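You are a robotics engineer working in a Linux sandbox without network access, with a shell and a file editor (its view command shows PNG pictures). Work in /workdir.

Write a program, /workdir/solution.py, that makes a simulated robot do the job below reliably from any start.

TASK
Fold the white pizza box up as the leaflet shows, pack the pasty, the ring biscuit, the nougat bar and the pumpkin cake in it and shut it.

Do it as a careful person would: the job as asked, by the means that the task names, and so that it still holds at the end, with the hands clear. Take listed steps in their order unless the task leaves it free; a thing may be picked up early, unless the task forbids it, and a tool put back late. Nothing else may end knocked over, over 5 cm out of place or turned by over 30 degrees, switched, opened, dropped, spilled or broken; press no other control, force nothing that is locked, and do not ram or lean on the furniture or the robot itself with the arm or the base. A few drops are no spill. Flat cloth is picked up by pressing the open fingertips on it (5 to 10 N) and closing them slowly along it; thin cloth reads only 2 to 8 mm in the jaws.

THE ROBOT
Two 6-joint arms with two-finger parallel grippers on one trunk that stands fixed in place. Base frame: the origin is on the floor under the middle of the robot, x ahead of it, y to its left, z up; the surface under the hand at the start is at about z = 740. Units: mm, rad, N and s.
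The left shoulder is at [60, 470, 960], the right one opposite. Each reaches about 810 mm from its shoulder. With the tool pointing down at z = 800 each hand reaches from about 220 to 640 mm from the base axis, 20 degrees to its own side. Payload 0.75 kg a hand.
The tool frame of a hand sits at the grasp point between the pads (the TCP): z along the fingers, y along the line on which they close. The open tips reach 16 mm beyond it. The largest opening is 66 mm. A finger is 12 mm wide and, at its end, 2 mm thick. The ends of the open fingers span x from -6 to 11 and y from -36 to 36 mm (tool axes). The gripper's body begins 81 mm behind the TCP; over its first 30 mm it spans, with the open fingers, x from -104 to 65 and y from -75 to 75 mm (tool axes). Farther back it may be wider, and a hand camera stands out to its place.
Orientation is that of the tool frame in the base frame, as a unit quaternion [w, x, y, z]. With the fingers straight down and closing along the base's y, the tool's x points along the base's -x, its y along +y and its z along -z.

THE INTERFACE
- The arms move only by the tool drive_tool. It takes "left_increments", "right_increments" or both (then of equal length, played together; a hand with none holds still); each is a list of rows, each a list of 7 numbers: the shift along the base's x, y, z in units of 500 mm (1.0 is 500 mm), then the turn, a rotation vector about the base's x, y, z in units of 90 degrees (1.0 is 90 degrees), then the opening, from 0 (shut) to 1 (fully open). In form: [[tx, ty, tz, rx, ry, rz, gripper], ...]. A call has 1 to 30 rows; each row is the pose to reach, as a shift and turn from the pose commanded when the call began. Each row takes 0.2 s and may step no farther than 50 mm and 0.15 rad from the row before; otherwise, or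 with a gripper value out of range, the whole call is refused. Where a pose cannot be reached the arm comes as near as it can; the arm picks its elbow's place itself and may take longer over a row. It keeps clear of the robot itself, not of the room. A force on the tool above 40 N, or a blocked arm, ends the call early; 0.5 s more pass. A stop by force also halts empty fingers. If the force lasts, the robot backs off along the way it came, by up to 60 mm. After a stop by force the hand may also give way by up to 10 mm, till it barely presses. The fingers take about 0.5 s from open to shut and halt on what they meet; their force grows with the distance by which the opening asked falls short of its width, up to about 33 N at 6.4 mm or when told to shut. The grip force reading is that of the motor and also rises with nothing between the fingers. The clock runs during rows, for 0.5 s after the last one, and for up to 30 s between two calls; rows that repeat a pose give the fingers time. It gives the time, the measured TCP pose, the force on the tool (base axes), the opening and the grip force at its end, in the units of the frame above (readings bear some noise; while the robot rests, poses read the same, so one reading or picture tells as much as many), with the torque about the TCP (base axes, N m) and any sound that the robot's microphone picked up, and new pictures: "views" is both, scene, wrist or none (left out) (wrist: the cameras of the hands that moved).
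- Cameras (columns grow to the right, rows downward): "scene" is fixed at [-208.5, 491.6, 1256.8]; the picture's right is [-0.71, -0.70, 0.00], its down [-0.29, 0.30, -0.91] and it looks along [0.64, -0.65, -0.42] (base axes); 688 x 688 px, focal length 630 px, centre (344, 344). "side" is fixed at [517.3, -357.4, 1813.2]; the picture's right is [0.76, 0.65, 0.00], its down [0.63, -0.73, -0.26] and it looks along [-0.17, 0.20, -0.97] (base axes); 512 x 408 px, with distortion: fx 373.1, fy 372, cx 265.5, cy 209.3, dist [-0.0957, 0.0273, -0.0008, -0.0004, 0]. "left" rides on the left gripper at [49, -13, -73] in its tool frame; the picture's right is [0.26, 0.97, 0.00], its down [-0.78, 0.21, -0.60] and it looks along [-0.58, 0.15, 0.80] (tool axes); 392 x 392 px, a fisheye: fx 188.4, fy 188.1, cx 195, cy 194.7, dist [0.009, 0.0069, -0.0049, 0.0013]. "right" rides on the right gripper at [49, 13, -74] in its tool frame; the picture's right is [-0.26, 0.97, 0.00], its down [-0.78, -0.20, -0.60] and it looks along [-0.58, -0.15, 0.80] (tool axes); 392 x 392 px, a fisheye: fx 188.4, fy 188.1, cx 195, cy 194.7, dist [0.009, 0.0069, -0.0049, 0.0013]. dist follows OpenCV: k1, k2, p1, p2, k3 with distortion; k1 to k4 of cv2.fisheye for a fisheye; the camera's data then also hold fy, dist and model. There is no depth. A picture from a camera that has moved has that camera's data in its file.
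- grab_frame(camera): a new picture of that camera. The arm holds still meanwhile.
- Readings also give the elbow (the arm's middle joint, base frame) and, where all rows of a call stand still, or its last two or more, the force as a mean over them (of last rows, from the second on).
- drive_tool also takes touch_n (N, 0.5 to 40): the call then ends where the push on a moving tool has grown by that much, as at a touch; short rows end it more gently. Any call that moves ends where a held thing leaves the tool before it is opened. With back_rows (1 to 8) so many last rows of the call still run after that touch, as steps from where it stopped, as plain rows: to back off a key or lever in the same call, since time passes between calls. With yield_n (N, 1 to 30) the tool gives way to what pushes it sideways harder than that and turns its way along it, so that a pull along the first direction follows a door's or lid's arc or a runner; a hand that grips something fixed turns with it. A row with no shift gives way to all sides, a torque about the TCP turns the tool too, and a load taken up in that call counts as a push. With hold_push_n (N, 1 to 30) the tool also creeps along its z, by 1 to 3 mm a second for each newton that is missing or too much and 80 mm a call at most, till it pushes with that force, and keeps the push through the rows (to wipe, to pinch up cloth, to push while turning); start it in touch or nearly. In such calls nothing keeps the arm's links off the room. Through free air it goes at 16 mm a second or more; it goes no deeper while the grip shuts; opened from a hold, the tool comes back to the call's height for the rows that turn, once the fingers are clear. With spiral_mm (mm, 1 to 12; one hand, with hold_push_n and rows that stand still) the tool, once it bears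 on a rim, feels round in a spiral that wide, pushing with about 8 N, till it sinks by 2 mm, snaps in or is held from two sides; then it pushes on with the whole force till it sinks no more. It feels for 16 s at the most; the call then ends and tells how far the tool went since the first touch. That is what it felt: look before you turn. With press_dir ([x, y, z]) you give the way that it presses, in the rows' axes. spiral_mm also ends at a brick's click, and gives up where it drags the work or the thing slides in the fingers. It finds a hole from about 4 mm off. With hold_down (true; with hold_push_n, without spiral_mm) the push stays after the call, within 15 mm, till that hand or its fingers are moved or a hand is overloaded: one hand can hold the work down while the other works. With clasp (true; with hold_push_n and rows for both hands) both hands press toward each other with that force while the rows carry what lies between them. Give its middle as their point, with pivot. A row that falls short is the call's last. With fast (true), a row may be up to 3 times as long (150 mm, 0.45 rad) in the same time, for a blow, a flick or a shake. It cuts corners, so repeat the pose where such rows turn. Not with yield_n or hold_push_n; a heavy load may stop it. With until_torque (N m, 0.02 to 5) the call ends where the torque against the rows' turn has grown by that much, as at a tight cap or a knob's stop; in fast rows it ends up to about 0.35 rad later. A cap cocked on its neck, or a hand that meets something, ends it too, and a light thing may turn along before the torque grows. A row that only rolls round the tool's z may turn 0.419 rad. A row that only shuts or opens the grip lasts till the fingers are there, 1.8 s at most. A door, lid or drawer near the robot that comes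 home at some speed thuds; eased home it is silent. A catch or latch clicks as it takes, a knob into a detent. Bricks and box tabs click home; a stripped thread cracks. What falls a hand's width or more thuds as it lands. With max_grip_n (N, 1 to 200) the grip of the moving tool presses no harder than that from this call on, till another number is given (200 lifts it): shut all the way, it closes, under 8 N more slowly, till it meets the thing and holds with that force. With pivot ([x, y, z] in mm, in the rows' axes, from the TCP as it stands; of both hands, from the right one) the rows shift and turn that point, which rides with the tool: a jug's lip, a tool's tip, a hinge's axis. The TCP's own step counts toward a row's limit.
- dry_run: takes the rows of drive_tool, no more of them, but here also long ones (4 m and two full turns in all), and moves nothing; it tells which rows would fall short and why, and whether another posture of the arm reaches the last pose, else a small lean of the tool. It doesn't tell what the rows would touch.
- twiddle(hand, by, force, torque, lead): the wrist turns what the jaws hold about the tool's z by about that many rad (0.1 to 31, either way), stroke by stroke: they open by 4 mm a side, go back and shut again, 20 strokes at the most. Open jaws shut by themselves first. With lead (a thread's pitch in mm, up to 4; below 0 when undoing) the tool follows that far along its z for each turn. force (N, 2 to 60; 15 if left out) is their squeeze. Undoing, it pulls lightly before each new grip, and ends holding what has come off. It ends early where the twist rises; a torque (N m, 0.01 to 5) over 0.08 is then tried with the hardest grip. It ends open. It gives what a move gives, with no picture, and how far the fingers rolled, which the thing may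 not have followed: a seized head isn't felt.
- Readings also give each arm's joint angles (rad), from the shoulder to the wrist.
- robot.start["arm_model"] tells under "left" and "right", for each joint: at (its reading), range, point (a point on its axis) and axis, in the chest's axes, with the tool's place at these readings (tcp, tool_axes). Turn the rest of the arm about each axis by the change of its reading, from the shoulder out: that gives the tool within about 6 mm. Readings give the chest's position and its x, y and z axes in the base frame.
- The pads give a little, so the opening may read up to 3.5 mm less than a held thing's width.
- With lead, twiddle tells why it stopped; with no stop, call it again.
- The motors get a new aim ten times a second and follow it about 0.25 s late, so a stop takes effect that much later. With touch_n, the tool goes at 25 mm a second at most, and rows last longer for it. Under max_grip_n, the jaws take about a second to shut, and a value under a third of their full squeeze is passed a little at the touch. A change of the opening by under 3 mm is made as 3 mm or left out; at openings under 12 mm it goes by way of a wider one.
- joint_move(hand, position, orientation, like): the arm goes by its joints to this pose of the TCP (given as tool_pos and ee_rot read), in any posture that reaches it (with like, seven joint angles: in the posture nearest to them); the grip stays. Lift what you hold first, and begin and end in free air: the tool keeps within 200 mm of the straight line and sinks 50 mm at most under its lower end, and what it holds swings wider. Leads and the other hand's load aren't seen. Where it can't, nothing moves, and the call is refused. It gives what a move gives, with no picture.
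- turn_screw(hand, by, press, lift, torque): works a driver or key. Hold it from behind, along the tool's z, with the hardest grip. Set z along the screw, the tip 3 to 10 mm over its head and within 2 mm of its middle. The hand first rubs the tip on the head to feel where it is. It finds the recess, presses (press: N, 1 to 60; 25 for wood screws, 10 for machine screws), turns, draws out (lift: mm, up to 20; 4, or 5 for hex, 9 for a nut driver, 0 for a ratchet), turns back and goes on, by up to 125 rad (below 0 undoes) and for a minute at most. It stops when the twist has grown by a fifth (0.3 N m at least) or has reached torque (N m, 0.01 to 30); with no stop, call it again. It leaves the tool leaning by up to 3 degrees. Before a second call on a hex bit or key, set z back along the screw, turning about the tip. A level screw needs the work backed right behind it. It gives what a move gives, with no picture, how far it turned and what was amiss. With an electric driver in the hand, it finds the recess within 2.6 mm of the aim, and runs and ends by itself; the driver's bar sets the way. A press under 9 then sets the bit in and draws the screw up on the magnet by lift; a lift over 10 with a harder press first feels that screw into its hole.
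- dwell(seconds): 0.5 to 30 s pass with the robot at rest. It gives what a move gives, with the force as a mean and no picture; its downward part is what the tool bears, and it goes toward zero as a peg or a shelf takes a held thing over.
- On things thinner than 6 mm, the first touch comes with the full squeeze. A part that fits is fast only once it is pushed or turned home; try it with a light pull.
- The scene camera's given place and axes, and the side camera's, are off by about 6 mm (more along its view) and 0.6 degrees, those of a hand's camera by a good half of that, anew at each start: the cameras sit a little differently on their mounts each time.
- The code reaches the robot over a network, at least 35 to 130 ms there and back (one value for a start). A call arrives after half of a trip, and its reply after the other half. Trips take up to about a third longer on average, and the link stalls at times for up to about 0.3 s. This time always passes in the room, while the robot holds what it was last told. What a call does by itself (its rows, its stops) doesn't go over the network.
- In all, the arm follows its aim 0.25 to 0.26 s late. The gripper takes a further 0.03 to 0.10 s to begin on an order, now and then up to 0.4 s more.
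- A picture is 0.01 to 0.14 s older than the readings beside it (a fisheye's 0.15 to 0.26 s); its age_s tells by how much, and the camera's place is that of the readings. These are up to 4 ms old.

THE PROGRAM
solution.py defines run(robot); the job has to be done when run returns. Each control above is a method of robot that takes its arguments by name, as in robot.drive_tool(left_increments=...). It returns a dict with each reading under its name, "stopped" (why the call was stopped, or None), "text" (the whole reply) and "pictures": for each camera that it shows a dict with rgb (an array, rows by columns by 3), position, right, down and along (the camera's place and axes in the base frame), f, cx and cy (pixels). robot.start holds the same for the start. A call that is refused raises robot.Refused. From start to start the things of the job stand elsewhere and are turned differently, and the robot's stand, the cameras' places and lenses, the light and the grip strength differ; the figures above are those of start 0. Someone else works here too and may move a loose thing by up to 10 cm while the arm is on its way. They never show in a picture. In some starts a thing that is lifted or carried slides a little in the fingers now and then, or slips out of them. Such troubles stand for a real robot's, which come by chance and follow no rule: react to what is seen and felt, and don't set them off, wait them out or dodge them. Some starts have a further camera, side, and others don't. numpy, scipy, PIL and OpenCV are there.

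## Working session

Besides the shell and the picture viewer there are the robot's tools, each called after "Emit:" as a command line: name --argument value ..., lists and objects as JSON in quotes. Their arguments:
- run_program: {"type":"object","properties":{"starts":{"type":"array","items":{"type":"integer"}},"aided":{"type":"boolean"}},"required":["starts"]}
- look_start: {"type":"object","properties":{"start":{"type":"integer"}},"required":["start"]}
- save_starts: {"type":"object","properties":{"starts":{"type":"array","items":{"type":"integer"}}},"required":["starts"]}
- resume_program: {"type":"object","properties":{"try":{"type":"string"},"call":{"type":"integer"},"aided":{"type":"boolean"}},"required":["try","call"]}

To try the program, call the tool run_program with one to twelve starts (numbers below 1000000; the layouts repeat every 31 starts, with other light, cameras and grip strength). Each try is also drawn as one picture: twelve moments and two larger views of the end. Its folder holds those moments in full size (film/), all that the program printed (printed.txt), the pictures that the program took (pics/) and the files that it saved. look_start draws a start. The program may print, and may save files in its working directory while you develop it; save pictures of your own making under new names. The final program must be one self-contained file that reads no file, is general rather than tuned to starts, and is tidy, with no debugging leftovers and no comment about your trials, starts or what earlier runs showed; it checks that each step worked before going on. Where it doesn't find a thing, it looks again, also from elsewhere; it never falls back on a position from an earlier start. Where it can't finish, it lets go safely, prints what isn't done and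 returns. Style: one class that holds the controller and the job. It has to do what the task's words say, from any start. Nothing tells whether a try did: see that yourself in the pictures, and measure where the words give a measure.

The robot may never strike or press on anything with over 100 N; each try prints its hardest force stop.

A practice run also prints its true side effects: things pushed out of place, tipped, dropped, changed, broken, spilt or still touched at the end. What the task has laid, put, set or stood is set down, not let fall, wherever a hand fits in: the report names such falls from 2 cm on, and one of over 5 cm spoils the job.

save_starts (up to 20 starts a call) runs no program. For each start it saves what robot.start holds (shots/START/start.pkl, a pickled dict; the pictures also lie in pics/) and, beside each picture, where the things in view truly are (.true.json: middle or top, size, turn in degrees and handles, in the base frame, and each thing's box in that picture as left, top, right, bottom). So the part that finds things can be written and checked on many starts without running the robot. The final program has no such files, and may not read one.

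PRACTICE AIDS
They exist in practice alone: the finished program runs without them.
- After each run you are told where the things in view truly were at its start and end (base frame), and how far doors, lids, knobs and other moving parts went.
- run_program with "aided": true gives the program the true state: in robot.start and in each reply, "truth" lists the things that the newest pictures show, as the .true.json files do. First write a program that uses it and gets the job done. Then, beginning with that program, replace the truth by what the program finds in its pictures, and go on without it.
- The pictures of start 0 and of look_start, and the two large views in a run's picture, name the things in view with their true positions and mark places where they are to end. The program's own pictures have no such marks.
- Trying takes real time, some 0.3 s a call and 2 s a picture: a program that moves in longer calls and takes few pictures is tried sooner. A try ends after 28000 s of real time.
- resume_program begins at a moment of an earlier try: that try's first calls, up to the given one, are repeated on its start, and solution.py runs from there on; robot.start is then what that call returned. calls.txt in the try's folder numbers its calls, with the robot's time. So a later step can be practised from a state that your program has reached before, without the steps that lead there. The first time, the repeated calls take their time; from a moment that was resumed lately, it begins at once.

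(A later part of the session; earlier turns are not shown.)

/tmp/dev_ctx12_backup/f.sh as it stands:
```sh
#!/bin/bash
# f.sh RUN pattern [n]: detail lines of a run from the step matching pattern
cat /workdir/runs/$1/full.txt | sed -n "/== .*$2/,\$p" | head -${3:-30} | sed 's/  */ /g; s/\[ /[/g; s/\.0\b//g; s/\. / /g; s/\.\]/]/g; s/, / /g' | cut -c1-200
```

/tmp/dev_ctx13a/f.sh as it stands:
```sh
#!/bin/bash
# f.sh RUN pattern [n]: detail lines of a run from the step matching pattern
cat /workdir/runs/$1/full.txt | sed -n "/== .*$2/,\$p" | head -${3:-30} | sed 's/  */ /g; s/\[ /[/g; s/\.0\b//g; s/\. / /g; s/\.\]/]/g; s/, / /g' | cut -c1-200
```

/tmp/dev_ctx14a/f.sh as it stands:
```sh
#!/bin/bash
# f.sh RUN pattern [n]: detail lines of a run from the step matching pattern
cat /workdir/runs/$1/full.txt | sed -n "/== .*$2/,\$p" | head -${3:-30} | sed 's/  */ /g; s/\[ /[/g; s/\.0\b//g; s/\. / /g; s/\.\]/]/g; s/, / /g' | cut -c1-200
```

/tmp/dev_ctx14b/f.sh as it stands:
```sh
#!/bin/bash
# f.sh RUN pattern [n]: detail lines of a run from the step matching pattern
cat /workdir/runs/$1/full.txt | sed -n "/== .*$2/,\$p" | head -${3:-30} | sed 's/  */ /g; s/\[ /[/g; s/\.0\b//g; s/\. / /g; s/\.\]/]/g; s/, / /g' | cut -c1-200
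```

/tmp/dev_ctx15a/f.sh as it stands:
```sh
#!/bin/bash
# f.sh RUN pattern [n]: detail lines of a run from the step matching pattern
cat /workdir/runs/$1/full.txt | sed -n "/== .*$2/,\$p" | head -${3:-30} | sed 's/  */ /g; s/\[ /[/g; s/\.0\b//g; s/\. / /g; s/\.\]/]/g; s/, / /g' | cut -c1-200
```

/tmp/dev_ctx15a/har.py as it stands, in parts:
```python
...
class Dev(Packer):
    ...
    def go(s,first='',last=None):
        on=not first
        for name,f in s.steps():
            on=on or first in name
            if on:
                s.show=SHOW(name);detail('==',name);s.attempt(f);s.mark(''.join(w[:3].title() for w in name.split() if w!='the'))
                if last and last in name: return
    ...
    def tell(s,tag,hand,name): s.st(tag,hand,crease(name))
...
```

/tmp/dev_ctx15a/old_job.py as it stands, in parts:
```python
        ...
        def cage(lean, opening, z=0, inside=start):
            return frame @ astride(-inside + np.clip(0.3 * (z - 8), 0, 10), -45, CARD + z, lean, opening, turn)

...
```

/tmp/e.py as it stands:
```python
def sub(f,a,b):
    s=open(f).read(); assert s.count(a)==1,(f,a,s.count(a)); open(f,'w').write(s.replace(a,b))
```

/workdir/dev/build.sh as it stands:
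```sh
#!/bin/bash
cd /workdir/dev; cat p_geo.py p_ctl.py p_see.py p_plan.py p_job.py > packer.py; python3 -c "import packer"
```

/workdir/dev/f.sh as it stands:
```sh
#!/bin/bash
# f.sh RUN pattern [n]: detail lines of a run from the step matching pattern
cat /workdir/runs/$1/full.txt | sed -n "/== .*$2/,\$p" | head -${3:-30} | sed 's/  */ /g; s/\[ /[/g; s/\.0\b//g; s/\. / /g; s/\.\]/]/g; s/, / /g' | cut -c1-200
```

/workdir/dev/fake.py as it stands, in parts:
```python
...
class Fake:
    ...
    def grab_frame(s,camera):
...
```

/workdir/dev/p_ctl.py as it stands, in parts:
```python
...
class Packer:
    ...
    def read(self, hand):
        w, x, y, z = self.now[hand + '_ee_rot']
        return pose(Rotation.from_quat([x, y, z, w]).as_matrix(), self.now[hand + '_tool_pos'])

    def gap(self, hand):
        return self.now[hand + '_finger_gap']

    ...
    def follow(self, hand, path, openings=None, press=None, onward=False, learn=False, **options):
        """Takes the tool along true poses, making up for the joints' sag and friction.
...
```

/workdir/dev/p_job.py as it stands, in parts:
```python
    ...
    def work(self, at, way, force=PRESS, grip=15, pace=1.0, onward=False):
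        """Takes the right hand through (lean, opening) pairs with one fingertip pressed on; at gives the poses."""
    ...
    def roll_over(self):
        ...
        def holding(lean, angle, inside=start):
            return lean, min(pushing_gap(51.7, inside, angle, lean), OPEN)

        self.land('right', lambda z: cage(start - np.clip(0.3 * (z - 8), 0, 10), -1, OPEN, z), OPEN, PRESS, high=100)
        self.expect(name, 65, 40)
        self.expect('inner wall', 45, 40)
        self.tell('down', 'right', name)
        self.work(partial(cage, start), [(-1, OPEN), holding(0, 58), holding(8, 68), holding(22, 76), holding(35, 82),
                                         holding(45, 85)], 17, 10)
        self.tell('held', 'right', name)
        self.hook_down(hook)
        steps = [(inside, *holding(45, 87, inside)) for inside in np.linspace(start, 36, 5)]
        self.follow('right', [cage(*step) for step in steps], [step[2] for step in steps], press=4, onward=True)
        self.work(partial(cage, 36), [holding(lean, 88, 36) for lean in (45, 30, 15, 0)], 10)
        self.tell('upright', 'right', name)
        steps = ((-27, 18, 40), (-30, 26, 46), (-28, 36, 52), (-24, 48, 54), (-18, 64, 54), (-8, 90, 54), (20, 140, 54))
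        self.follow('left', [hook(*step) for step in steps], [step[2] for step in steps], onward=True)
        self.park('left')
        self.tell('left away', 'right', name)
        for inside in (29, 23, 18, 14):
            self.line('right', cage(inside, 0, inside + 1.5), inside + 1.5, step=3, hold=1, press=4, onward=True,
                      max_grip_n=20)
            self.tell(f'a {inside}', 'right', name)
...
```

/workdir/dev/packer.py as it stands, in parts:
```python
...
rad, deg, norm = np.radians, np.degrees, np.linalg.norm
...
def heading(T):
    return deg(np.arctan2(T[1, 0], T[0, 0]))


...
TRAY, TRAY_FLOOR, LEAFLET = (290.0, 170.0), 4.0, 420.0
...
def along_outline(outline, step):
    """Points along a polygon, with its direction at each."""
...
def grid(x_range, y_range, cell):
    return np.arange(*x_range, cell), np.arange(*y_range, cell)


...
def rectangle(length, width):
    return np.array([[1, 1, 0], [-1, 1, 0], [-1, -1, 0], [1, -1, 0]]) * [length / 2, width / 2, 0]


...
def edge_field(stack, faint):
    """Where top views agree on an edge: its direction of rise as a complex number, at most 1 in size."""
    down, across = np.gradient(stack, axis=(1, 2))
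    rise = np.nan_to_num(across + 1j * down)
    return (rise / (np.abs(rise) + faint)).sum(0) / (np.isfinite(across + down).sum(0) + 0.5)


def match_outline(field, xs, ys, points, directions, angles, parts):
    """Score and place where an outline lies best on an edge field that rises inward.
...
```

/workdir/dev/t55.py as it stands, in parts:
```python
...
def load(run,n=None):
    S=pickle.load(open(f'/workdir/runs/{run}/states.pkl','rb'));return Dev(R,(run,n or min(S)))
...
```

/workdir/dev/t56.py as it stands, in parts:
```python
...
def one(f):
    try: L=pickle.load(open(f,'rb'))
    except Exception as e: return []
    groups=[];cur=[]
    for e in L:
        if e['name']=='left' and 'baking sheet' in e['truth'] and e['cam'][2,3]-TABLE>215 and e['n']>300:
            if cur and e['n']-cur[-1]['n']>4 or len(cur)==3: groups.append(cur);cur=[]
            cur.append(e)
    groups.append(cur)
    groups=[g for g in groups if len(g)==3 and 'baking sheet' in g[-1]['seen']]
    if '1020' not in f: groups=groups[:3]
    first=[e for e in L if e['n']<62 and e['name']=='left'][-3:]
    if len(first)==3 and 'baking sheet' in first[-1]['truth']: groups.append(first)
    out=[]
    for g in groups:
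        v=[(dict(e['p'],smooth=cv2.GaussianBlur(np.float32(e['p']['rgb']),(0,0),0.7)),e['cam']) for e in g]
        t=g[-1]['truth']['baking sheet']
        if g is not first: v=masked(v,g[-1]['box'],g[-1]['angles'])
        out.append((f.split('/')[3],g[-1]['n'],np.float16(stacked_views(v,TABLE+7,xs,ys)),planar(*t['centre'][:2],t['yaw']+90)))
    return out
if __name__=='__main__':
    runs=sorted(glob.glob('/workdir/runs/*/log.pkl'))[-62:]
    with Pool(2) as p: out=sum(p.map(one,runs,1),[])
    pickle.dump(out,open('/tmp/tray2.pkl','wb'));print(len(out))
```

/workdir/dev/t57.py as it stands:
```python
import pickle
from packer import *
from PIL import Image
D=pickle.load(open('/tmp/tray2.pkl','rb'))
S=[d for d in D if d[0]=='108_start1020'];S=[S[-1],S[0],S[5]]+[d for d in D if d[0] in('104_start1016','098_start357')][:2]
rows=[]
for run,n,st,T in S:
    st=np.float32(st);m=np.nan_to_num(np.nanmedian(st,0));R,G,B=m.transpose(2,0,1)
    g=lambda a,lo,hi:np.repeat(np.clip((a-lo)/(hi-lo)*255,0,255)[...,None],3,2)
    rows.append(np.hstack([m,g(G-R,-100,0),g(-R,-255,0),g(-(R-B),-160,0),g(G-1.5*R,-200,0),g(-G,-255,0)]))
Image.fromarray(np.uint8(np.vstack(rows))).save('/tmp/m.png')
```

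View /tmp/m.png

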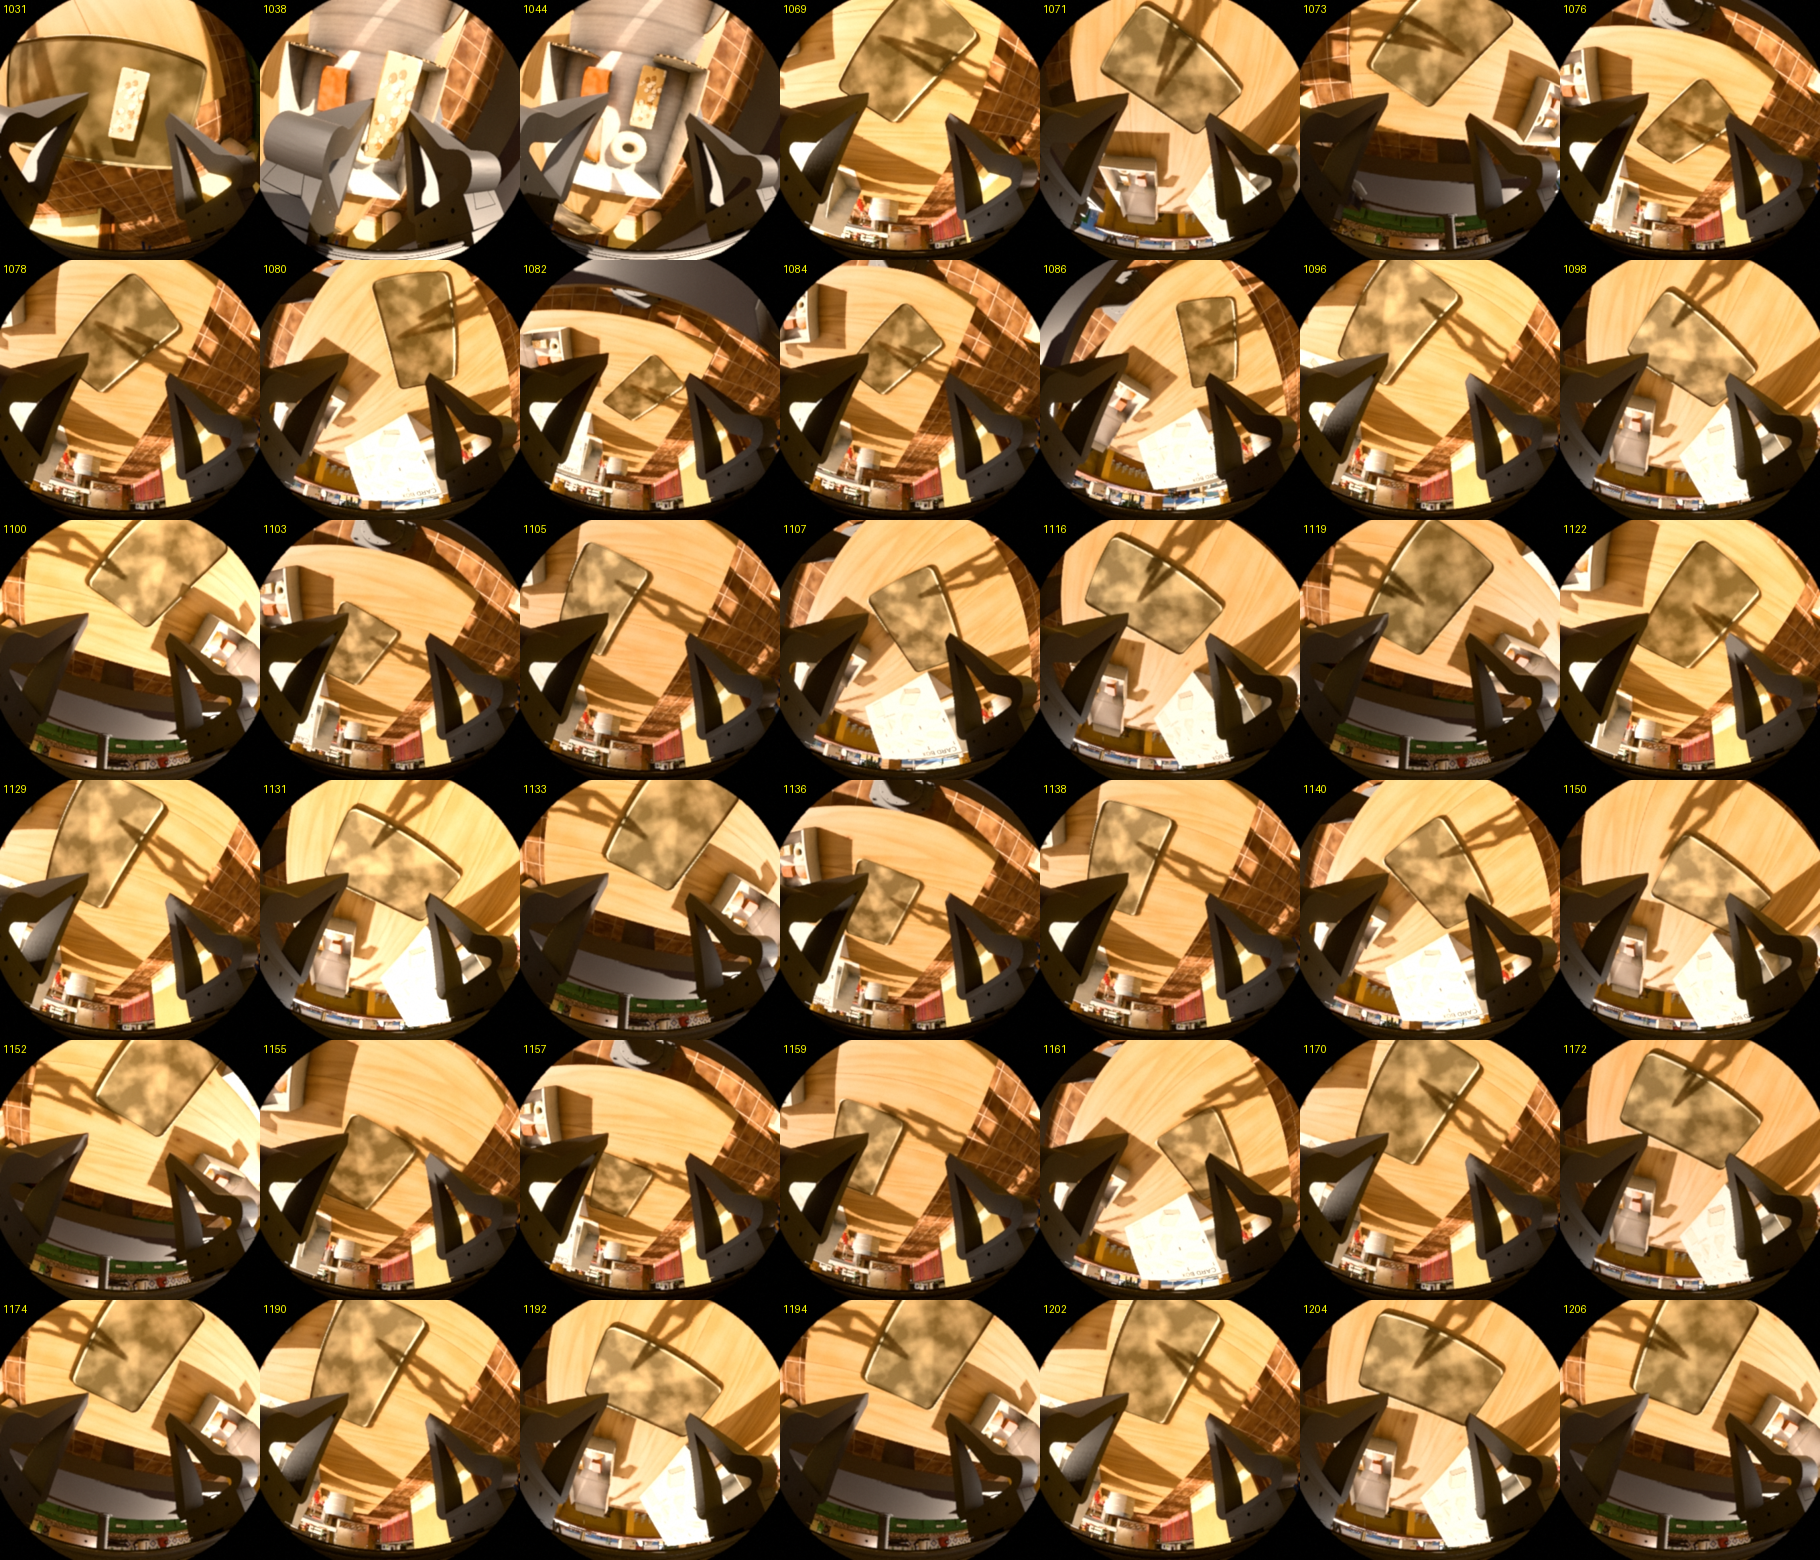

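```bash
cd /workdir/dev; sed -i "s/'baking sheet' in g\[-1\]\['seen'\]/'baking sheet' in g[-1].get('seen',['baking sheet'])/" t56.py; python t56.py && python t57.py 2>/dev/null; cd ..; for r in runs/10[248]_*; do echo $r | cut -c6-; grep -m3 -E "^(held|-23 15|upright)" $r/full.txt | sed 's/  */ /g; s/\[ /[/g; s/\.0\b//g; s/\. / /g; s/\.\]/]/g; s/, / /g; s/Ls.*Rf[0-9]* //' | cut -c1-150; done
```

```text
146
102_start1002
held [-28.6 -44.5 2.9] [11.2 -44.7 42.9] g 56.4 0.1 F [-1 -3 23] F87 A70 B-0 box [400.3 -195.7] 0
-23 15 1 [-22.9 49.5 18.2] [2.2 46.6 3.9] g 29 4.9 F [-0 -6 3] F88 A75 B82 box [397.7 -192.5] -2
upright [-28.5 -44.1 2.1] [7.9 -41.1 2.2] g 36.6 0.1 F [-4 -1 16] F88 A86 B73 box [392.3 -193.5] -5
102_start313
held [-25.9 -46 2 ] [14.5 -46.2 42.2] g 57 0 F [2 -0 20] F83 A69 B0 box [398.7 -198.1] -1
-23 15 9 [-27 49.1 25.1] [0.4 45.4 9 ] g 31.9 17.4 F [5 -16 6] F91 A37 B108 box [394.3 -194.3] -3
upright [-28.1 -46.2 1.2] [7.9 -43.1 1.3] g 36.1 0.2 F [-6 0 16] F88 A82 B77 box [389.4 -191.5] -6
102_start355
held [-26.4 -41.8 2.7] [13.2 -42 42.5] g 56.1 0 F [-2 -6 22] F85 A70 B0 box [399.1 -187.5] -1
-23 15 9 [-26.2 52 24.7] [1.4 48.4 8.7] g 32.1 12.4 F [2 -12 7] F91 A37 B107 box [395.9 -183.7] -3
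upright [-27.2 -41.4 1.8] [10.4 -37.2 2.2] g 37.8 0.1 F [-4 1 12] F88 A79 B80 box [389.4 -181.5] -7
102_start357
held [-26 -46.5 3.2] [13.1 -46.7 42.4] g 55.4 0 F [5 4 17] F85 A71 B0 box [400.7 -199.2] -1
-23 15 8 [-27.2 48.8 24.2] [0.4 45.2 8.1] g 32.2 11.5 F [-2 -7 8] F91 A37 B108 box [395.3 -195.2] -4
upright [-29.3 -45.9 2.1] [8.6 -41 2.5] g 38.2 0.2 F [-4 -0 16] F88 A78 B79 box [389.1 -192 ] -9
102_start364
held [-26.5 -45.3 3.1] [12.7 -45.4 42.3] g 55.4 0.1 F [4 2 18] F86 A70 B0 box [411.4 -194.1] 0
-23 15 1 [-25 47.3 15.7] [0 44.5 1.5] g 28.9 1.8 F [-6 8 7] F88 A87 B70 box [406.8 -190.8] -2
upright [-26.7 -45.3 2.5] [9.6 -42.5 2.6] g 36.4 0 F [-4 -1 16] F89 A89 B69 box [402.8 -193.6] -5
102_start380
held [-21.8 -45.5 2.7] [17.5 -45.5 41.8] g 55.4 0 F [1 -1 20] F80 A70 B0 box [398.6 -198.7] -1
-23 15 1 [-23.5 43.5 15.2] [0.8 43 1.7] g 27.8 4 F [-1 -0 4] F89 A59 B98 box [387.1 -188.8] -8
upright [-22.8 -45.5 2 ] [15 -40.8 2.2] g 38.1 0 F [-6 0 14] F89 A74 B88 box [385.5 -192.4] -8
104_start1016
104_start1017
held [-30.4 -43.1 2.3] [10.6 -43.5 43.4] g 58 0.1 F [-0 -1 22] F88 A73 B1 box [399.8 -196.5] 0
-23 15 1 [-22.6 49.8 16.8] [3.1 46.4 2.3] g 29.7 2.6 F [6 -12 -1] F89 A99 B55 box [399.4 -196.5] -1
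upright [-31.1 -43.2 1 ] [7 -42.6 1.2] g 38.1 0 F [-3 -0 12] F89 A99 B55 box [397 -196.1] -1
104_start1020
held [-29.4 -44 2.7] [11 -44.4 42.8] g 57 0 F [-1 -3 23] F88 A71 B0 box [393.8 -220.1] 6
-23 15 1 [-24 49 17.8] [1.1 45.6 3.5] g 29.1 2.6 F [5 -14 -2] F89 A99 B55 box [393 -218.9] 6
upright [-28.7 -44.3 1.8] [9.2 -43.1 2.1] g 37.9 0.1 F [-6 0 12] F89 A98 B55 box [389.2 -220.3] 4
108_start1020
held [-32.1 -44.1 2.2] [9.4 -44.4 43.5] g 58.5 0.1 F [1 -1 20] F89 A73 B-0 box [399.7 -197 ] 0
-23 15 1 [-24.2 50.6 17.1] [1.8 47.2 2.6] g 30 1.5 F [3 -6 -2] F89 A99 B55 box [398.8 -196.2] -1
upright [-31.7 -43.9 1.5] [4.9 -42.7 1.7] g 36.6 0 F [-5 -1 15] F89 A99 B53 box [395.3 -196.8] -2
108_start1028
held [-26.1 -43.8 3.2] [13.3 -43.8 42.8] g 55.8 0 F [2 -2 21] F85 A70 B-1 box [399.5 -197.9] -1
-23 15 2 [-29.4 44.2 19.9] [1 41.1 2.9] g 35 18.1 F [10 -12 -0] F88 A96 B49 box [395.1 -194.2] -3
upright [-25.7 -43.9 3.8] [12.4 -43.4 4.3] g 38.1 0.1 F [-5 -1 17] F89 A16 B134 box [391.1 -197 ] -4
```

View /tmp/m.png

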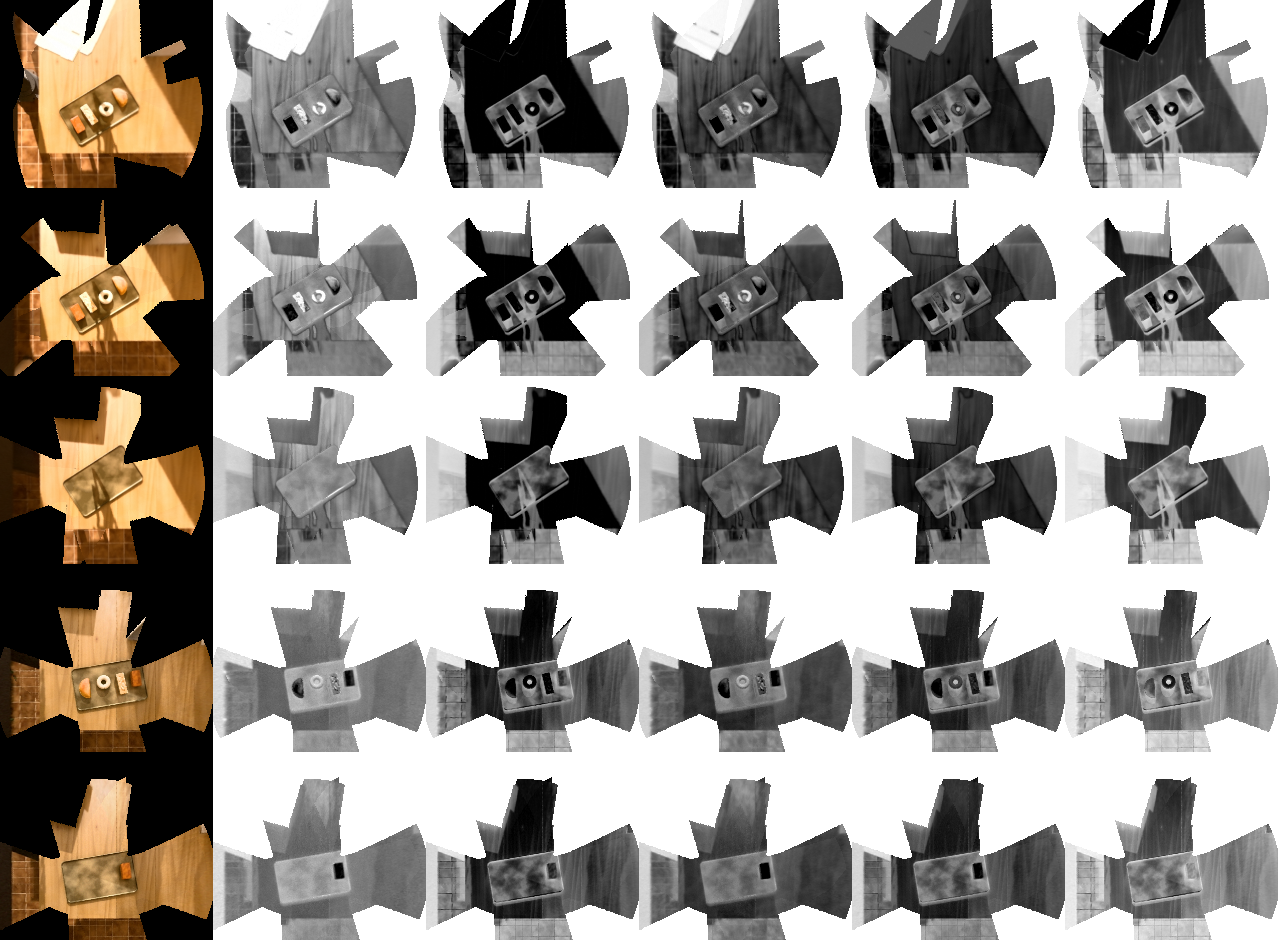

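```bash
cd /workdir/dev; cat > t58.py <<'E'
import pickle,sys
from packer import *
from multiprocessing import Pool
cv2.setNumThreads(1)
xs,ys=grid((100, 950), (-250, 500), 4.0)
D=pickle.load(open('/tmp/tray2.pkl','rb'))
OUT=along_outline(rectangle(*TRAY)[:, :2], 4)
V={'old':[((-1,1,0),4)],'1.25':[((-1.25,1,0),5)],'1.5':[((-1.5,1,0),7)],'1.25B':[((-1.25,.7,.3),5)],'two':[((-1,1,0),4),((-1,0,0),10)]}
def ev(d):
    run,n,st,T=d;st=np.float32(st);r={}
    for k,v in V.items():
        field=np.mean([edge_field(st@np.array(w),f) for w,f in v],0)
        s,F=match_outline(field,xs,ys,*OUT,range(0,180,4),4)
        r[k]=(s,norm((F-T)[:2,3]),abs((heading(F)-heading(T)+90)%180-90))
    return run,n,r
if __name__=='__main__':
    with Pool(2) as p: R=p.map(ev,D)
    for k in V:
        a=np.array([r[2][k] for r in R]);ok=(a[:,1]<18)&(a[:,2]<7)
        print(k,'ok',ok.sum(),'/',len(a),'score ok pct',np.percentile(a[ok,0],[0,5,50]).round(2),'err',np.percentile(a[ok,1],[50,90]).round(1),'bad',[(r[0][4:],r[1],round(r[2][k][0],2),int(r[2][k][1])) for r,o in zip(R,ok) if not o][:8])
E
time python t58.py
```

```text
old ok 139 / 146 score ok pct [0.15 0.2  0.38] err [ 4.5 10. ] bad [('start345', 46, np.float32(0.15), 150), ('start366', 46, np.float32(0.23), 23), ('start1020', 956, np.float32(0.14), 101), ('start1020', 1002, np.float32(0.14), 61), ('start1020', 810, np.float32(0.17), 80), ('start1020', 816, np.float32(0.17), 79), ('start1020', 1010, np.float32(0.13), 182)]
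1.25 ok 143 / 146 score ok pct [0.17 0.24 0.33] err [ 5.  11.1] bad [('start345', 46, np.float32(0.14), 192), ('start360', 777, np.float32(0.36), 21), ('start366', 46, np.float32(0.2), 22)]
1.5 ok 143 / 146 score ok pct [0.17 0.22 0.31] err [ 5.  10.6] bad [('start345', 46, np.float32(0.13), 192), ('start360', 777, np.float32(0.36), 24), ('start366', 46, np.float32(0.22), 22)]
1.25B ok 143 / 146 score ok pct [0.19 0.26 0.34] err [ 5. 10.] bad [('start345', 46, np.float32(0.15), 156), ('start360', 777, np.float32(0.36), 24), ('start366', 46, np.float32(0.2), 22)]
two ok 144 / 146 score ok pct [0.13 0.21 0.3 ] err [ 5. 10.] bad [('start345', 46, np.float32(0.09), 71), ('start366', 46, np.float32(0.15), 24)]
real	4m29.260s
user	8m30.552s
sys	0m0.282s
```

```bash
cd /workdir/dev; cat > /tmp/ed.py <<'E'
exec(open('/tmp/e.py').read())
sub('p_job.py','''        steps = [(inside, *holding(45, 87, inside)) for inside in np.linspace(start, 36, 5)]
        self.follow('right', [cage(*step) for step in steps], [step[2] for step in steps], press=4, onward=True)
        self.work(partial(cage, 36), [holding(lean, 88, 36) for lean in (45, 30, 15, 0)], 10)
''','''        for here, back, z in ((start, 36, 0), (36, 40, 2), (40, 44, 2)):
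            steps = [(inside, *holding(45, 87, inside), z) for inside in np.linspace(here, back, 5)]
            self.follow('right', [cage(*step) for step in steps], [step[2] for step in steps], press=4 - 2 * z,
                        onward=True)
            self.tell(f'back {back} {self.gap("left")}', 'right', name)
            if self.gap('left') < 32:                     # the inner wall has got past the right fingertip
                break
        self.work(partial(cage, back), [holding(lean, 88, back) for lean in (45, 30, 15, 0)], 10)
''')
E
python /tmp/ed.py; sh build.sh; grep -n "def caging" -A8 p_geo.py; sed -n '/    def follow/,/    def line/p' p_ctl.py
cat > /workdir/solution.py <<'E'
import sys; sys.path.insert(0,'/workdir/dev')
from har import *
def run(robot):
    r=robot.start
    if r['t']>1900:
        r=robot.grab_frame(camera='left')
        print(r['left_tool_pos'],r['left_ee_rot'],r['left_force'],r['left_finger_gap'])
        for t in r['truth']:
            if 'pizza' not in t['name']: print(t['name'],t['centre'],t['yaw'],t['tilt'])
        r=robot.grab_frame(camera='scene')
        return
    @main
    def f(robot):
        c=Dev(robot,('108_start1028',447)); c.attempt=lambda f:f(); c.go('rolling','rolling')
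    f(robot)
E
sed -i "s/^V=.*/V={'a':[((-1.15,.85,.15),4.5)],'b':[((-1.15,.7,.3),4.5)],'c':[((-1.25,.7,.3),5)],'d':[((-1.2,.8,.2),4)]}\nD=[d for d in D if d[0] in('108_start1020','098_start360','104_start1016','099_start377','097_start310')]/" t58.py; nohup python t58.py > /tmp/t58.out 2>&1 &
```

```text
336:def caging(inside, lean, opening, z=0):
337-    """The right hand astride the front wall, toward its far end."""
338-    return crease('front wall') @ astride(-inside, -45, CARD + z, lean, opening, -1)
339-
340-
341-def hooking(x, z, opening):
342-    """The left hand astride the front wall, toward its near end, leaning away from the right one."""
343-    return crease('front wall') @ astride(x, 50, z, -30, opening, 1, 15)
344-
    def follow(self, hand, path, openings=None, press=None, onward=False, learn=False, **options):
        """Takes the tool along true poses, making up for the joints' sag and friction.

        press is the downward force for each pose (or one for all); onward starts from the last aim instead of
        from where the tool is; learn corrects later moves by how this one ended.
        """
        openings = [self.opening[hand]] * len(path) if openings is None else list(openings)
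        previous = self.solve(hand, self.aim[hand]) if onward else self.joints(hand)
        commands, run = [], np.zeros(6)
        for T, force in zip(path, np.broadcast_to(0 if press is None else press, len(path))):
            q = self.solve(hand, T)
            step, previous = q - previous, q
            self.drift[hand] = np.clip(self.drift[hand] + step / 0.0012, -1, 1)
            run = np.where(run * step < 0, 0, run) + step
            lever = levers(hand, q)
            band = (BAND + [0, 0.023 * lever[1], 0, 0, 0, 0]) * (1 if press is None else 0.7)
            aim = q - SAG * lever + self.bias[hand] - jacobian(hand, q)[2] * force / 1000 / STIFFNESS
            commands.append(forward(hand, aim + band * self.drift[hand]))
        self.aim[hand] = path[-1]
        if press is None:
            self.drift[hand] *= 0.3
            commands += [commands[-1], forward(hand, aim + band * self.drift[hand])]
            openings += openings[-1:] * 2
        self.drive(hand, commands, openings, **options)
        if learn:
            self.bias[hand] += np.clip(q - self.joints(hand), -0.01, 0.01) * 0.6 * (np.abs(run) > 0.002)

    def passable(self, hand, path):
        """A path without the poses on the way that are just out of reach."""
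        return [T for T in path[:-1] if self.reach(hand, T) is not None] + path[-1:]

    def line(self, hand, T, opening=None, step=25, hold=0, **options):
```

Emit:
resume_program --try "108_start1028" --call 447 --aided true

```text
start 1028: the program ran to its end; ended at 1273 s after 66 calls; force stops 0; side effects: none; picture: runs/109_start1028/film.png
truly, at the start (base frame, mm): white pizza box middle [442.0, -278.0, 741.0], turned 165.0 degrees; pasty middle [562.0, 67.0, 754.0], turned -94.0 degrees; white pizza box inside top [442.0, -279.0, 742.0], turned 165.0 degrees; ring biscuit middle [488.0, 89.0, 753.0], turned -98.0 degrees; nougat bar middle [418.0, 81.0, 753.0], turned -101.0 degrees; pumpkin cake middle [362.0, 98.0, 754.0], turned -96.0 degrees; white pizza box right front ear middle [361.0, -130.0, 741.0], turned to -0.0 degrees (shut 90.0, open 0.0); white pizza box right side middle [329.0, -248.0, 741.0], turned to 0.0 degrees (shut 90.0, open 0.0); baking sheet middle [464.0, 80.0, 744.0], turned -98.0 degrees; white pizza box front wall middle [473.0, -161.0, 741.0], turned to -0.0 degrees (shut 90.0, open 0.0); white pizza box wall top middle [480.0, -134.0, 741.0], turned to -0.0 degrees (shut 90.0, open 0.0); white pizza box inner wall middle [487.0, -107.0, 741.0], turned to 0.0 degrees (shut 90.0, open 0.0); white pizza box right back ear middle [299.0, -365.0, 741.0], turned to 0.0 degrees (shut 90.0, open 0.0); white pizza box left front ear middle [586.0, -190.0, 741.0], turned to -0.0 degrees (shut 90.0, open 0.0); white pizza box back wall middle [411.0, -395.0, 741.0], turned to -0.0 degrees (shut 90.0, open 0.0); white pizza box left side middle [555.0, -308.0, 741.0], turned to 0.0 degrees (shut 90.0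, open 0.0)
truly, at the end (base frame, mm): white pizza box middle [401.0, -200.0, 741.0], turned 179.0 degrees; pasty middle [562.0, 67.0, 754.0], turned -94.0 degrees; white pizza box inside top [401.0, -201.0, 743.0], turned 179.0 degrees; ring biscuit middle [488.0, 89.0, 753.0], turned -98.0 degrees; nougat bar middle [418.0, 81.0, 753.0], turned -101.0 degrees; pumpkin cake middle [362.0, 98.0, 754.0], turned -96.0 degrees; white pizza box wall top middle [402.0, -106.0, 792.0], turned to 86.6 degrees (shut 90.0, open 0.0); white pizza box left front ear middle [464.0, -107.0, 767.0], turned to 89.6 degrees (shut 90.0, open 0.0); white pizza box inner wall middle [402.0, -110.0, 767.0], turned to 92.5 degrees (shut 90.0, open 0.0); white pizza box front wall middle [402.0, -104.0, 767.0], turned to 89.5 degrees (shut 90.0, open 0.0); white pizza box right front ear middle [339.0, -106.0, 767.0], turned to 89.6 degrees (shut 90.0, open 0.0); white pizza box left side middle [492.0, -200.0, 767.0], turned to 89.0 degrees (shut 90.0, open 0.0); white pizza box right side middle [309.0, -199.0, 767.0], turned to 89.1 degrees (shut 90.0, open 0.0); white pizza box left back ear middle [464.0, -294.0, 767.0], turned to 87.0 degrees (shut 90.0, open 0.0); baking sheet middle [464.0, 80.0, 744.0], turned -98.0 degrees; white pizza box right back ear middle [336.0, -295.0, 767.0], turned to 83.4 degrees (shut 90.0, open 0.0)
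truly, parts that move: white pizza box right front ear turns from 90 (shut) to 0 (open) degrees: -0 at the start, -13.3 to 156.4 on the way, 89.6 at the end; white pizza box right side turns from 90 (shut) to 0 (open) degrees: 0 at the start, 0 to 142.3 on the way, 89.1 at the end; white pizza box front wall turns from 90 (shut) to 0 (open) degrees: -0 at the start, -0.1 to 89.7 on the way, 89.5 at the end; white pizza box wall top turns from 90 (shut) to 0 (open) degrees: -0 at the start, -0 to 152.1 on the way, 86.6 at the end; white pizza box inner wall turns from 90 (shut) to 0 (open) degrees: 0 at the start, -1.2 to 105.2 on the way, 92.5 at the end; white pizza box right back ear turns from 90 (shut) to 0 (open) degrees: 0 at the start, -13.3 to 145.3 on the way, 83.4 at the end; white pizza box left front ear turns from 90 (shut) to 0 (open) degrees: -0 at the start, -13.5 to 149.7 on the way, 89.6 at the end; white pizza box back wall turns from 90 (shut) to 0 (open) degrees: -0 at the start, -2.6 to 0.1 on the way, 0 at the end
```

Emit:
resume_program --try "107_start1028" --call 805 --aided true

```text
start 1028: the program crashed; ended at 1946 s after 1 calls; force stops 0; side effects: bake ring broken; bake sheet is still touched; picture: runs/110_start1028/film.png
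truly, at the start (base frame, mm): white pizza box middle [442.0, -278.0, 741.0], turned 165.0 degrees; pasty middle [562.0, 67.0, 754.0], turned -94.0 degrees; white pizza box inside top [442.0, -279.0, 742.0], turned 165.0 degrees; ring biscuit middle [488.0, 89.0, 753.0], turned -98.0 degrees; nougat bar middle [418.0, 81.0, 753.0], turned -101.0 degrees; pumpkin cake middle [362.0, 98.0, 754.0], turned -96.0 degrees; white pizza box right front ear middle [361.0, -130.0, 741.0], turned to -0.0 degrees (shut 90.0, open 0.0); white pizza box right side middle [329.0, -248.0, 741.0], turned to 0.0 degrees (shut 90.0, open 0.0); baking sheet middle [464.0, 80.0, 744.0], turned -98.0 degrees; white pizza box front wall middle [473.0, -161.0, 741.0], turned to -0.0 degrees (shut 90.0, open 0.0); white pizza box wall top middle [480.0, -134.0, 741.0], turned to -0.0 degrees (shut 90.0, open 0.0); white pizza box inner wall middle [487.0, -107.0, 741.0], turned to 0.0 degrees (shut 90.0, open 0.0); white pizza box right back ear middle [299.0, -365.0, 741.0], turned to 0.0 degrees (shut 90.0, open 0.0); white pizza box left front ear middle [586.0, -190.0, 741.0], turned to -0.0 degrees (shut 90.0, open 0.0); white pizza box back wall middle [411.0, -395.0, 741.0], turned to -0.0 degrees (shut 90.0, open 0.0); white pizza box left side middle [555.0, -308.0, 741.0], turned to 0.0 degrees (shut 90.0, open 0.0)
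truly, at the end (base frame, mm): white pizza box middle [394.0, -175.0, 741.0], turned -175.0 degrees; pasty middle [562.0, 68.0, 754.0], turned -94.0 degrees; white pizza box inside top [395.0, -176.0, 742.0], turned -175.0 degrees; ring biscuit middle [497.0, 67.0, 752.0], turned -88.0 degrees; nougat bar middle [418.0, 81.0, 753.0], turned -101.0 degrees; pumpkin cake middle [362.0, 98.0, 754.0], turned -96.0 degrees; baking sheet middle [464.0, 81.0, 744.0], turned -98.0 degrees; white pizza box left front ear middle [448.0, -77.0, 767.0], turned to 89.6 degrees (shut 90.0, open 0.0); white pizza box front wall middle [385.0, -80.0, 767.0], turned to 89.5 degrees (shut 90.0, open 0.0); white pizza box inner wall middle [386.0, -86.0, 767.0], turned to 93.2 degrees (shut 90.0, open 0.0); white pizza box wall top middle [386.0, -82.0, 792.0], turned to 86.0 degrees (shut 90.0, open 0.0); white pizza box right lid wing middle [328.0, -401.0, 821.0], turned to 89.8 degrees (shut 90.0, open 0.0); white pizza box right front ear middle [324.0, -88.0, 767.0], turned to 89.6 degrees (shut 90.0, open 0.0); white pizza box left side middle [486.0, -167.0, 767.0], turned to 89.0 degrees (shut 90.0, open 0.0); white pizza box lid flap middle [423.0, -485.0, 860.0], turned to 51.8 degrees (shut 90.0, open 0.0); white pizza box lid middle [415.0, -398.0, 802.0], turned to -2.1 degrees (shut 90.0, open 0.0)
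truly, parts that move: white pizza box right front ear turns from 90 (shut) to 0 (open) degrees: -0 at the start, -3.9 to 150.8 on the way, 89.6 at the end; white pizza box right side turns from 90 (shut) to 0 (open) degrees: 0 at the start, 0 to 138 on the way, 89.1 at the end; white pizza box front wall turns from 90 (shut) to 0 (open) degrees: -0 at the start, -0.1 to 90.8 on the way, 89.5 at the end; white pizza box wall top turns from 90 (shut) to 0 (open) degrees: -0 at the start, -0 to 147.1 on the way, 86 at the end; white pizza box inner wall turns from 90 (shut) to 0 (open) degrees: 0 at the start, 0 to 107.1 on the way, 93.2 at the end; white pizza box right back ear turns from 90 (shut) to 0 (open) degrees: 0 at the start, -3.8 to 151.3 on the way, 89.3 at the end; white pizza box left front ear turns from 90 (shut) to 0 (open) degrees: -0 at the start, -13.2 to 148.7 on the way, 89.6 at the end; white pizza box back wall turns from 90 (shut) to 0 (open) degrees: -0 at the start, -2.8 to 85.1 on the way, 26.6 at the end
Traceback (most recent call last):
  File "solution.py", line 7, in run
    print(r['left_tool_pos'],r['left_ee_rot'],r['left_force'],r['left_finger_gap'])
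          ~^^^^^^^^^^^^^^^^^
KeyError: 'left_tool_pos'
```

```bash
cd /workdir; cat /tmp/t58.out; cat runs/109_start1028/out.txt; sh dev/f.sh 109_start1028 "rolling the inner" 40 | grep -E "^(held|-23|-25|back|upright|left away|a |r )" | sed 's/Ls.*Rf[0-9]* //'; cat > solution.py <<'E'
def run(robot):
    r=robot.start
    print(r['left_tool_pos'],r['left_ee_rot'],r['left_force'],r['left_finger_gap'])
    robot.grab_frame(camera='left')
    robot.grab_frame(camera='scene')
E
```

```text
a ok 26 / 26 score ok pct [0.21 0.23 0.33] err [4.  8.5] bad []
b ok 26 / 26 score ok pct [0.22 0.24 0.34] err [4.  8.5] bad []
c ok 25 / 26 score ok pct [0.19 0.22 0.32] err [3.  8.1] bad [('start360', 777, np.float32(0.36), 24)]
d ok 25 / 26 score ok pct [0.21 0.23 0.34] err [3.  8.1] bad [('start360', 777, np.float32(0.39), 21)]
poor 0.57
move [ 415. -312.] -11 [ 400. -196.] -0 right side
TEXT 510 heard: click, click
                                               ~~~~~~^^^^^^^^^^^^^^^^^^^^^^^^^^^^^^^^^^^^^^^^^^^^^^^^^^^^^^^^^^
  File "/workdir/dev/har.py", line 37, in mark
    s.states[s.n]=pickle.loads(pickle.dumps({k:v for k,v in s.__dict__.items() if k not in('robot','log','states','show')}));A=s.tangles();say('#',tag,s.n,f"t{s.now['t']:.0f}",*[f'{v}{A.get(k,0):.0f}' for k,v in SHORT.items() if v in s.show])
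                               ~~~~~~~~~~~~^^^^^^^^^^^^^^^^^^^^^^^^^^^^^^^^^^^^^^^^^^^^^^^^^^^^^^^^^^^^^^^^^^^^^^^^^^^^^^^^
AttributeError: Can't get local object 'run.<locals>.f.<locals>.<lambda>'

held [-27.6 -45 3 ] [12.1 -45.5 42.5] g 56 0 F [0 -4 26] F86 A70 B-1 box [398.5 -197.3] 0
-25 16 1 [-24.3 48.8 17.7] [1.4 45 3.1] g 29.8 3.3 F [3 -6 -2] F89 A99 B55 box [398.1 -196.9] -1
-23 15 1 [-24.3 48.8 18.2] [1.1 45.2 3.8] g 29.4 2.4 F [3 -7 -1] F89 A98 B56 box [398.6 -196.3] -1
back 36 29.3 [-27.3 -44.4 3 ] [16.1 -45.2 46.9] g 61.8 0.1 F [6 8 2] F89 A98 B56 box [396.9 -197.3] -1
upright [-27 -44.4 2.4] [8.5 -43.8 2.3] g 35.5 0 F [-5 -2 16] F89 A98 B57 box [394.8 -198.3] -2
left away [-27.1 -44.6 2.3] [8.7 -43.8 2.2] g 35.8 0.1 F [-4 -1 17] F89 A98 B57 box [394.8 -198.3] -2
a 29 [-27.3 -44.7 2.1] [4.1 -44.2 1.9] g 31.4 1.8 F [-8 -8 12] F89 A98 B57 box [396.2 -196.7] -2
a 23 [-21.7 -44.7 2.4] [1.3 -44.2 2.3] g 23 26.9 F [-2 -3 12] F89 A95 B67 box [396.8 -195.3] -2
a 18 [-20.9 -44.7 2.1] [1.7 -44.3 1.9] g 22.6 18.3 F [-8 -9 12] F89 A93 B69 box [397.1 -195 ] -2
a 14 [-20.9 -44.5 2.3] [1.7 -44.1 2.1] g 22.6 18.5 F [-7 -8 12] F89 A93 B70 box [398.1 -194.3] -2
r 0 [-19.9 -44.7 2.3] [1.2 -44.3 2.1] g 21.1 28.6 F [4 5 6] F89 A90 B75 box [398.1 -194 ] -2
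r -3 [-6.1 -44.4 2.4] [1.3 -44.3 2 ] g 7.4 15.5 F [-5 -5 6] F90 A75 B105 box [399.1 -199.5] -1
r -6 [-6.2 -44.5 2.7] [1.1 -44.5 1.9] g 7.4 15.3 F [-7 -9 8] F90 A76 B104 box [401.1 -197 ] -1
r 0 [-5.9 -44.1 2.2] [1.5 -44.1 2.2] g 7.4 15.3 F [5 2 5] F90 A81 B99 box [402.1 -196 ] -1
r None [-7.6 -44.4 2.4] [7.4 -44.4 2.5] g 15 0.1 F [7 8 3] F90 A87 B93 box [401.4 -197 ] -1
```

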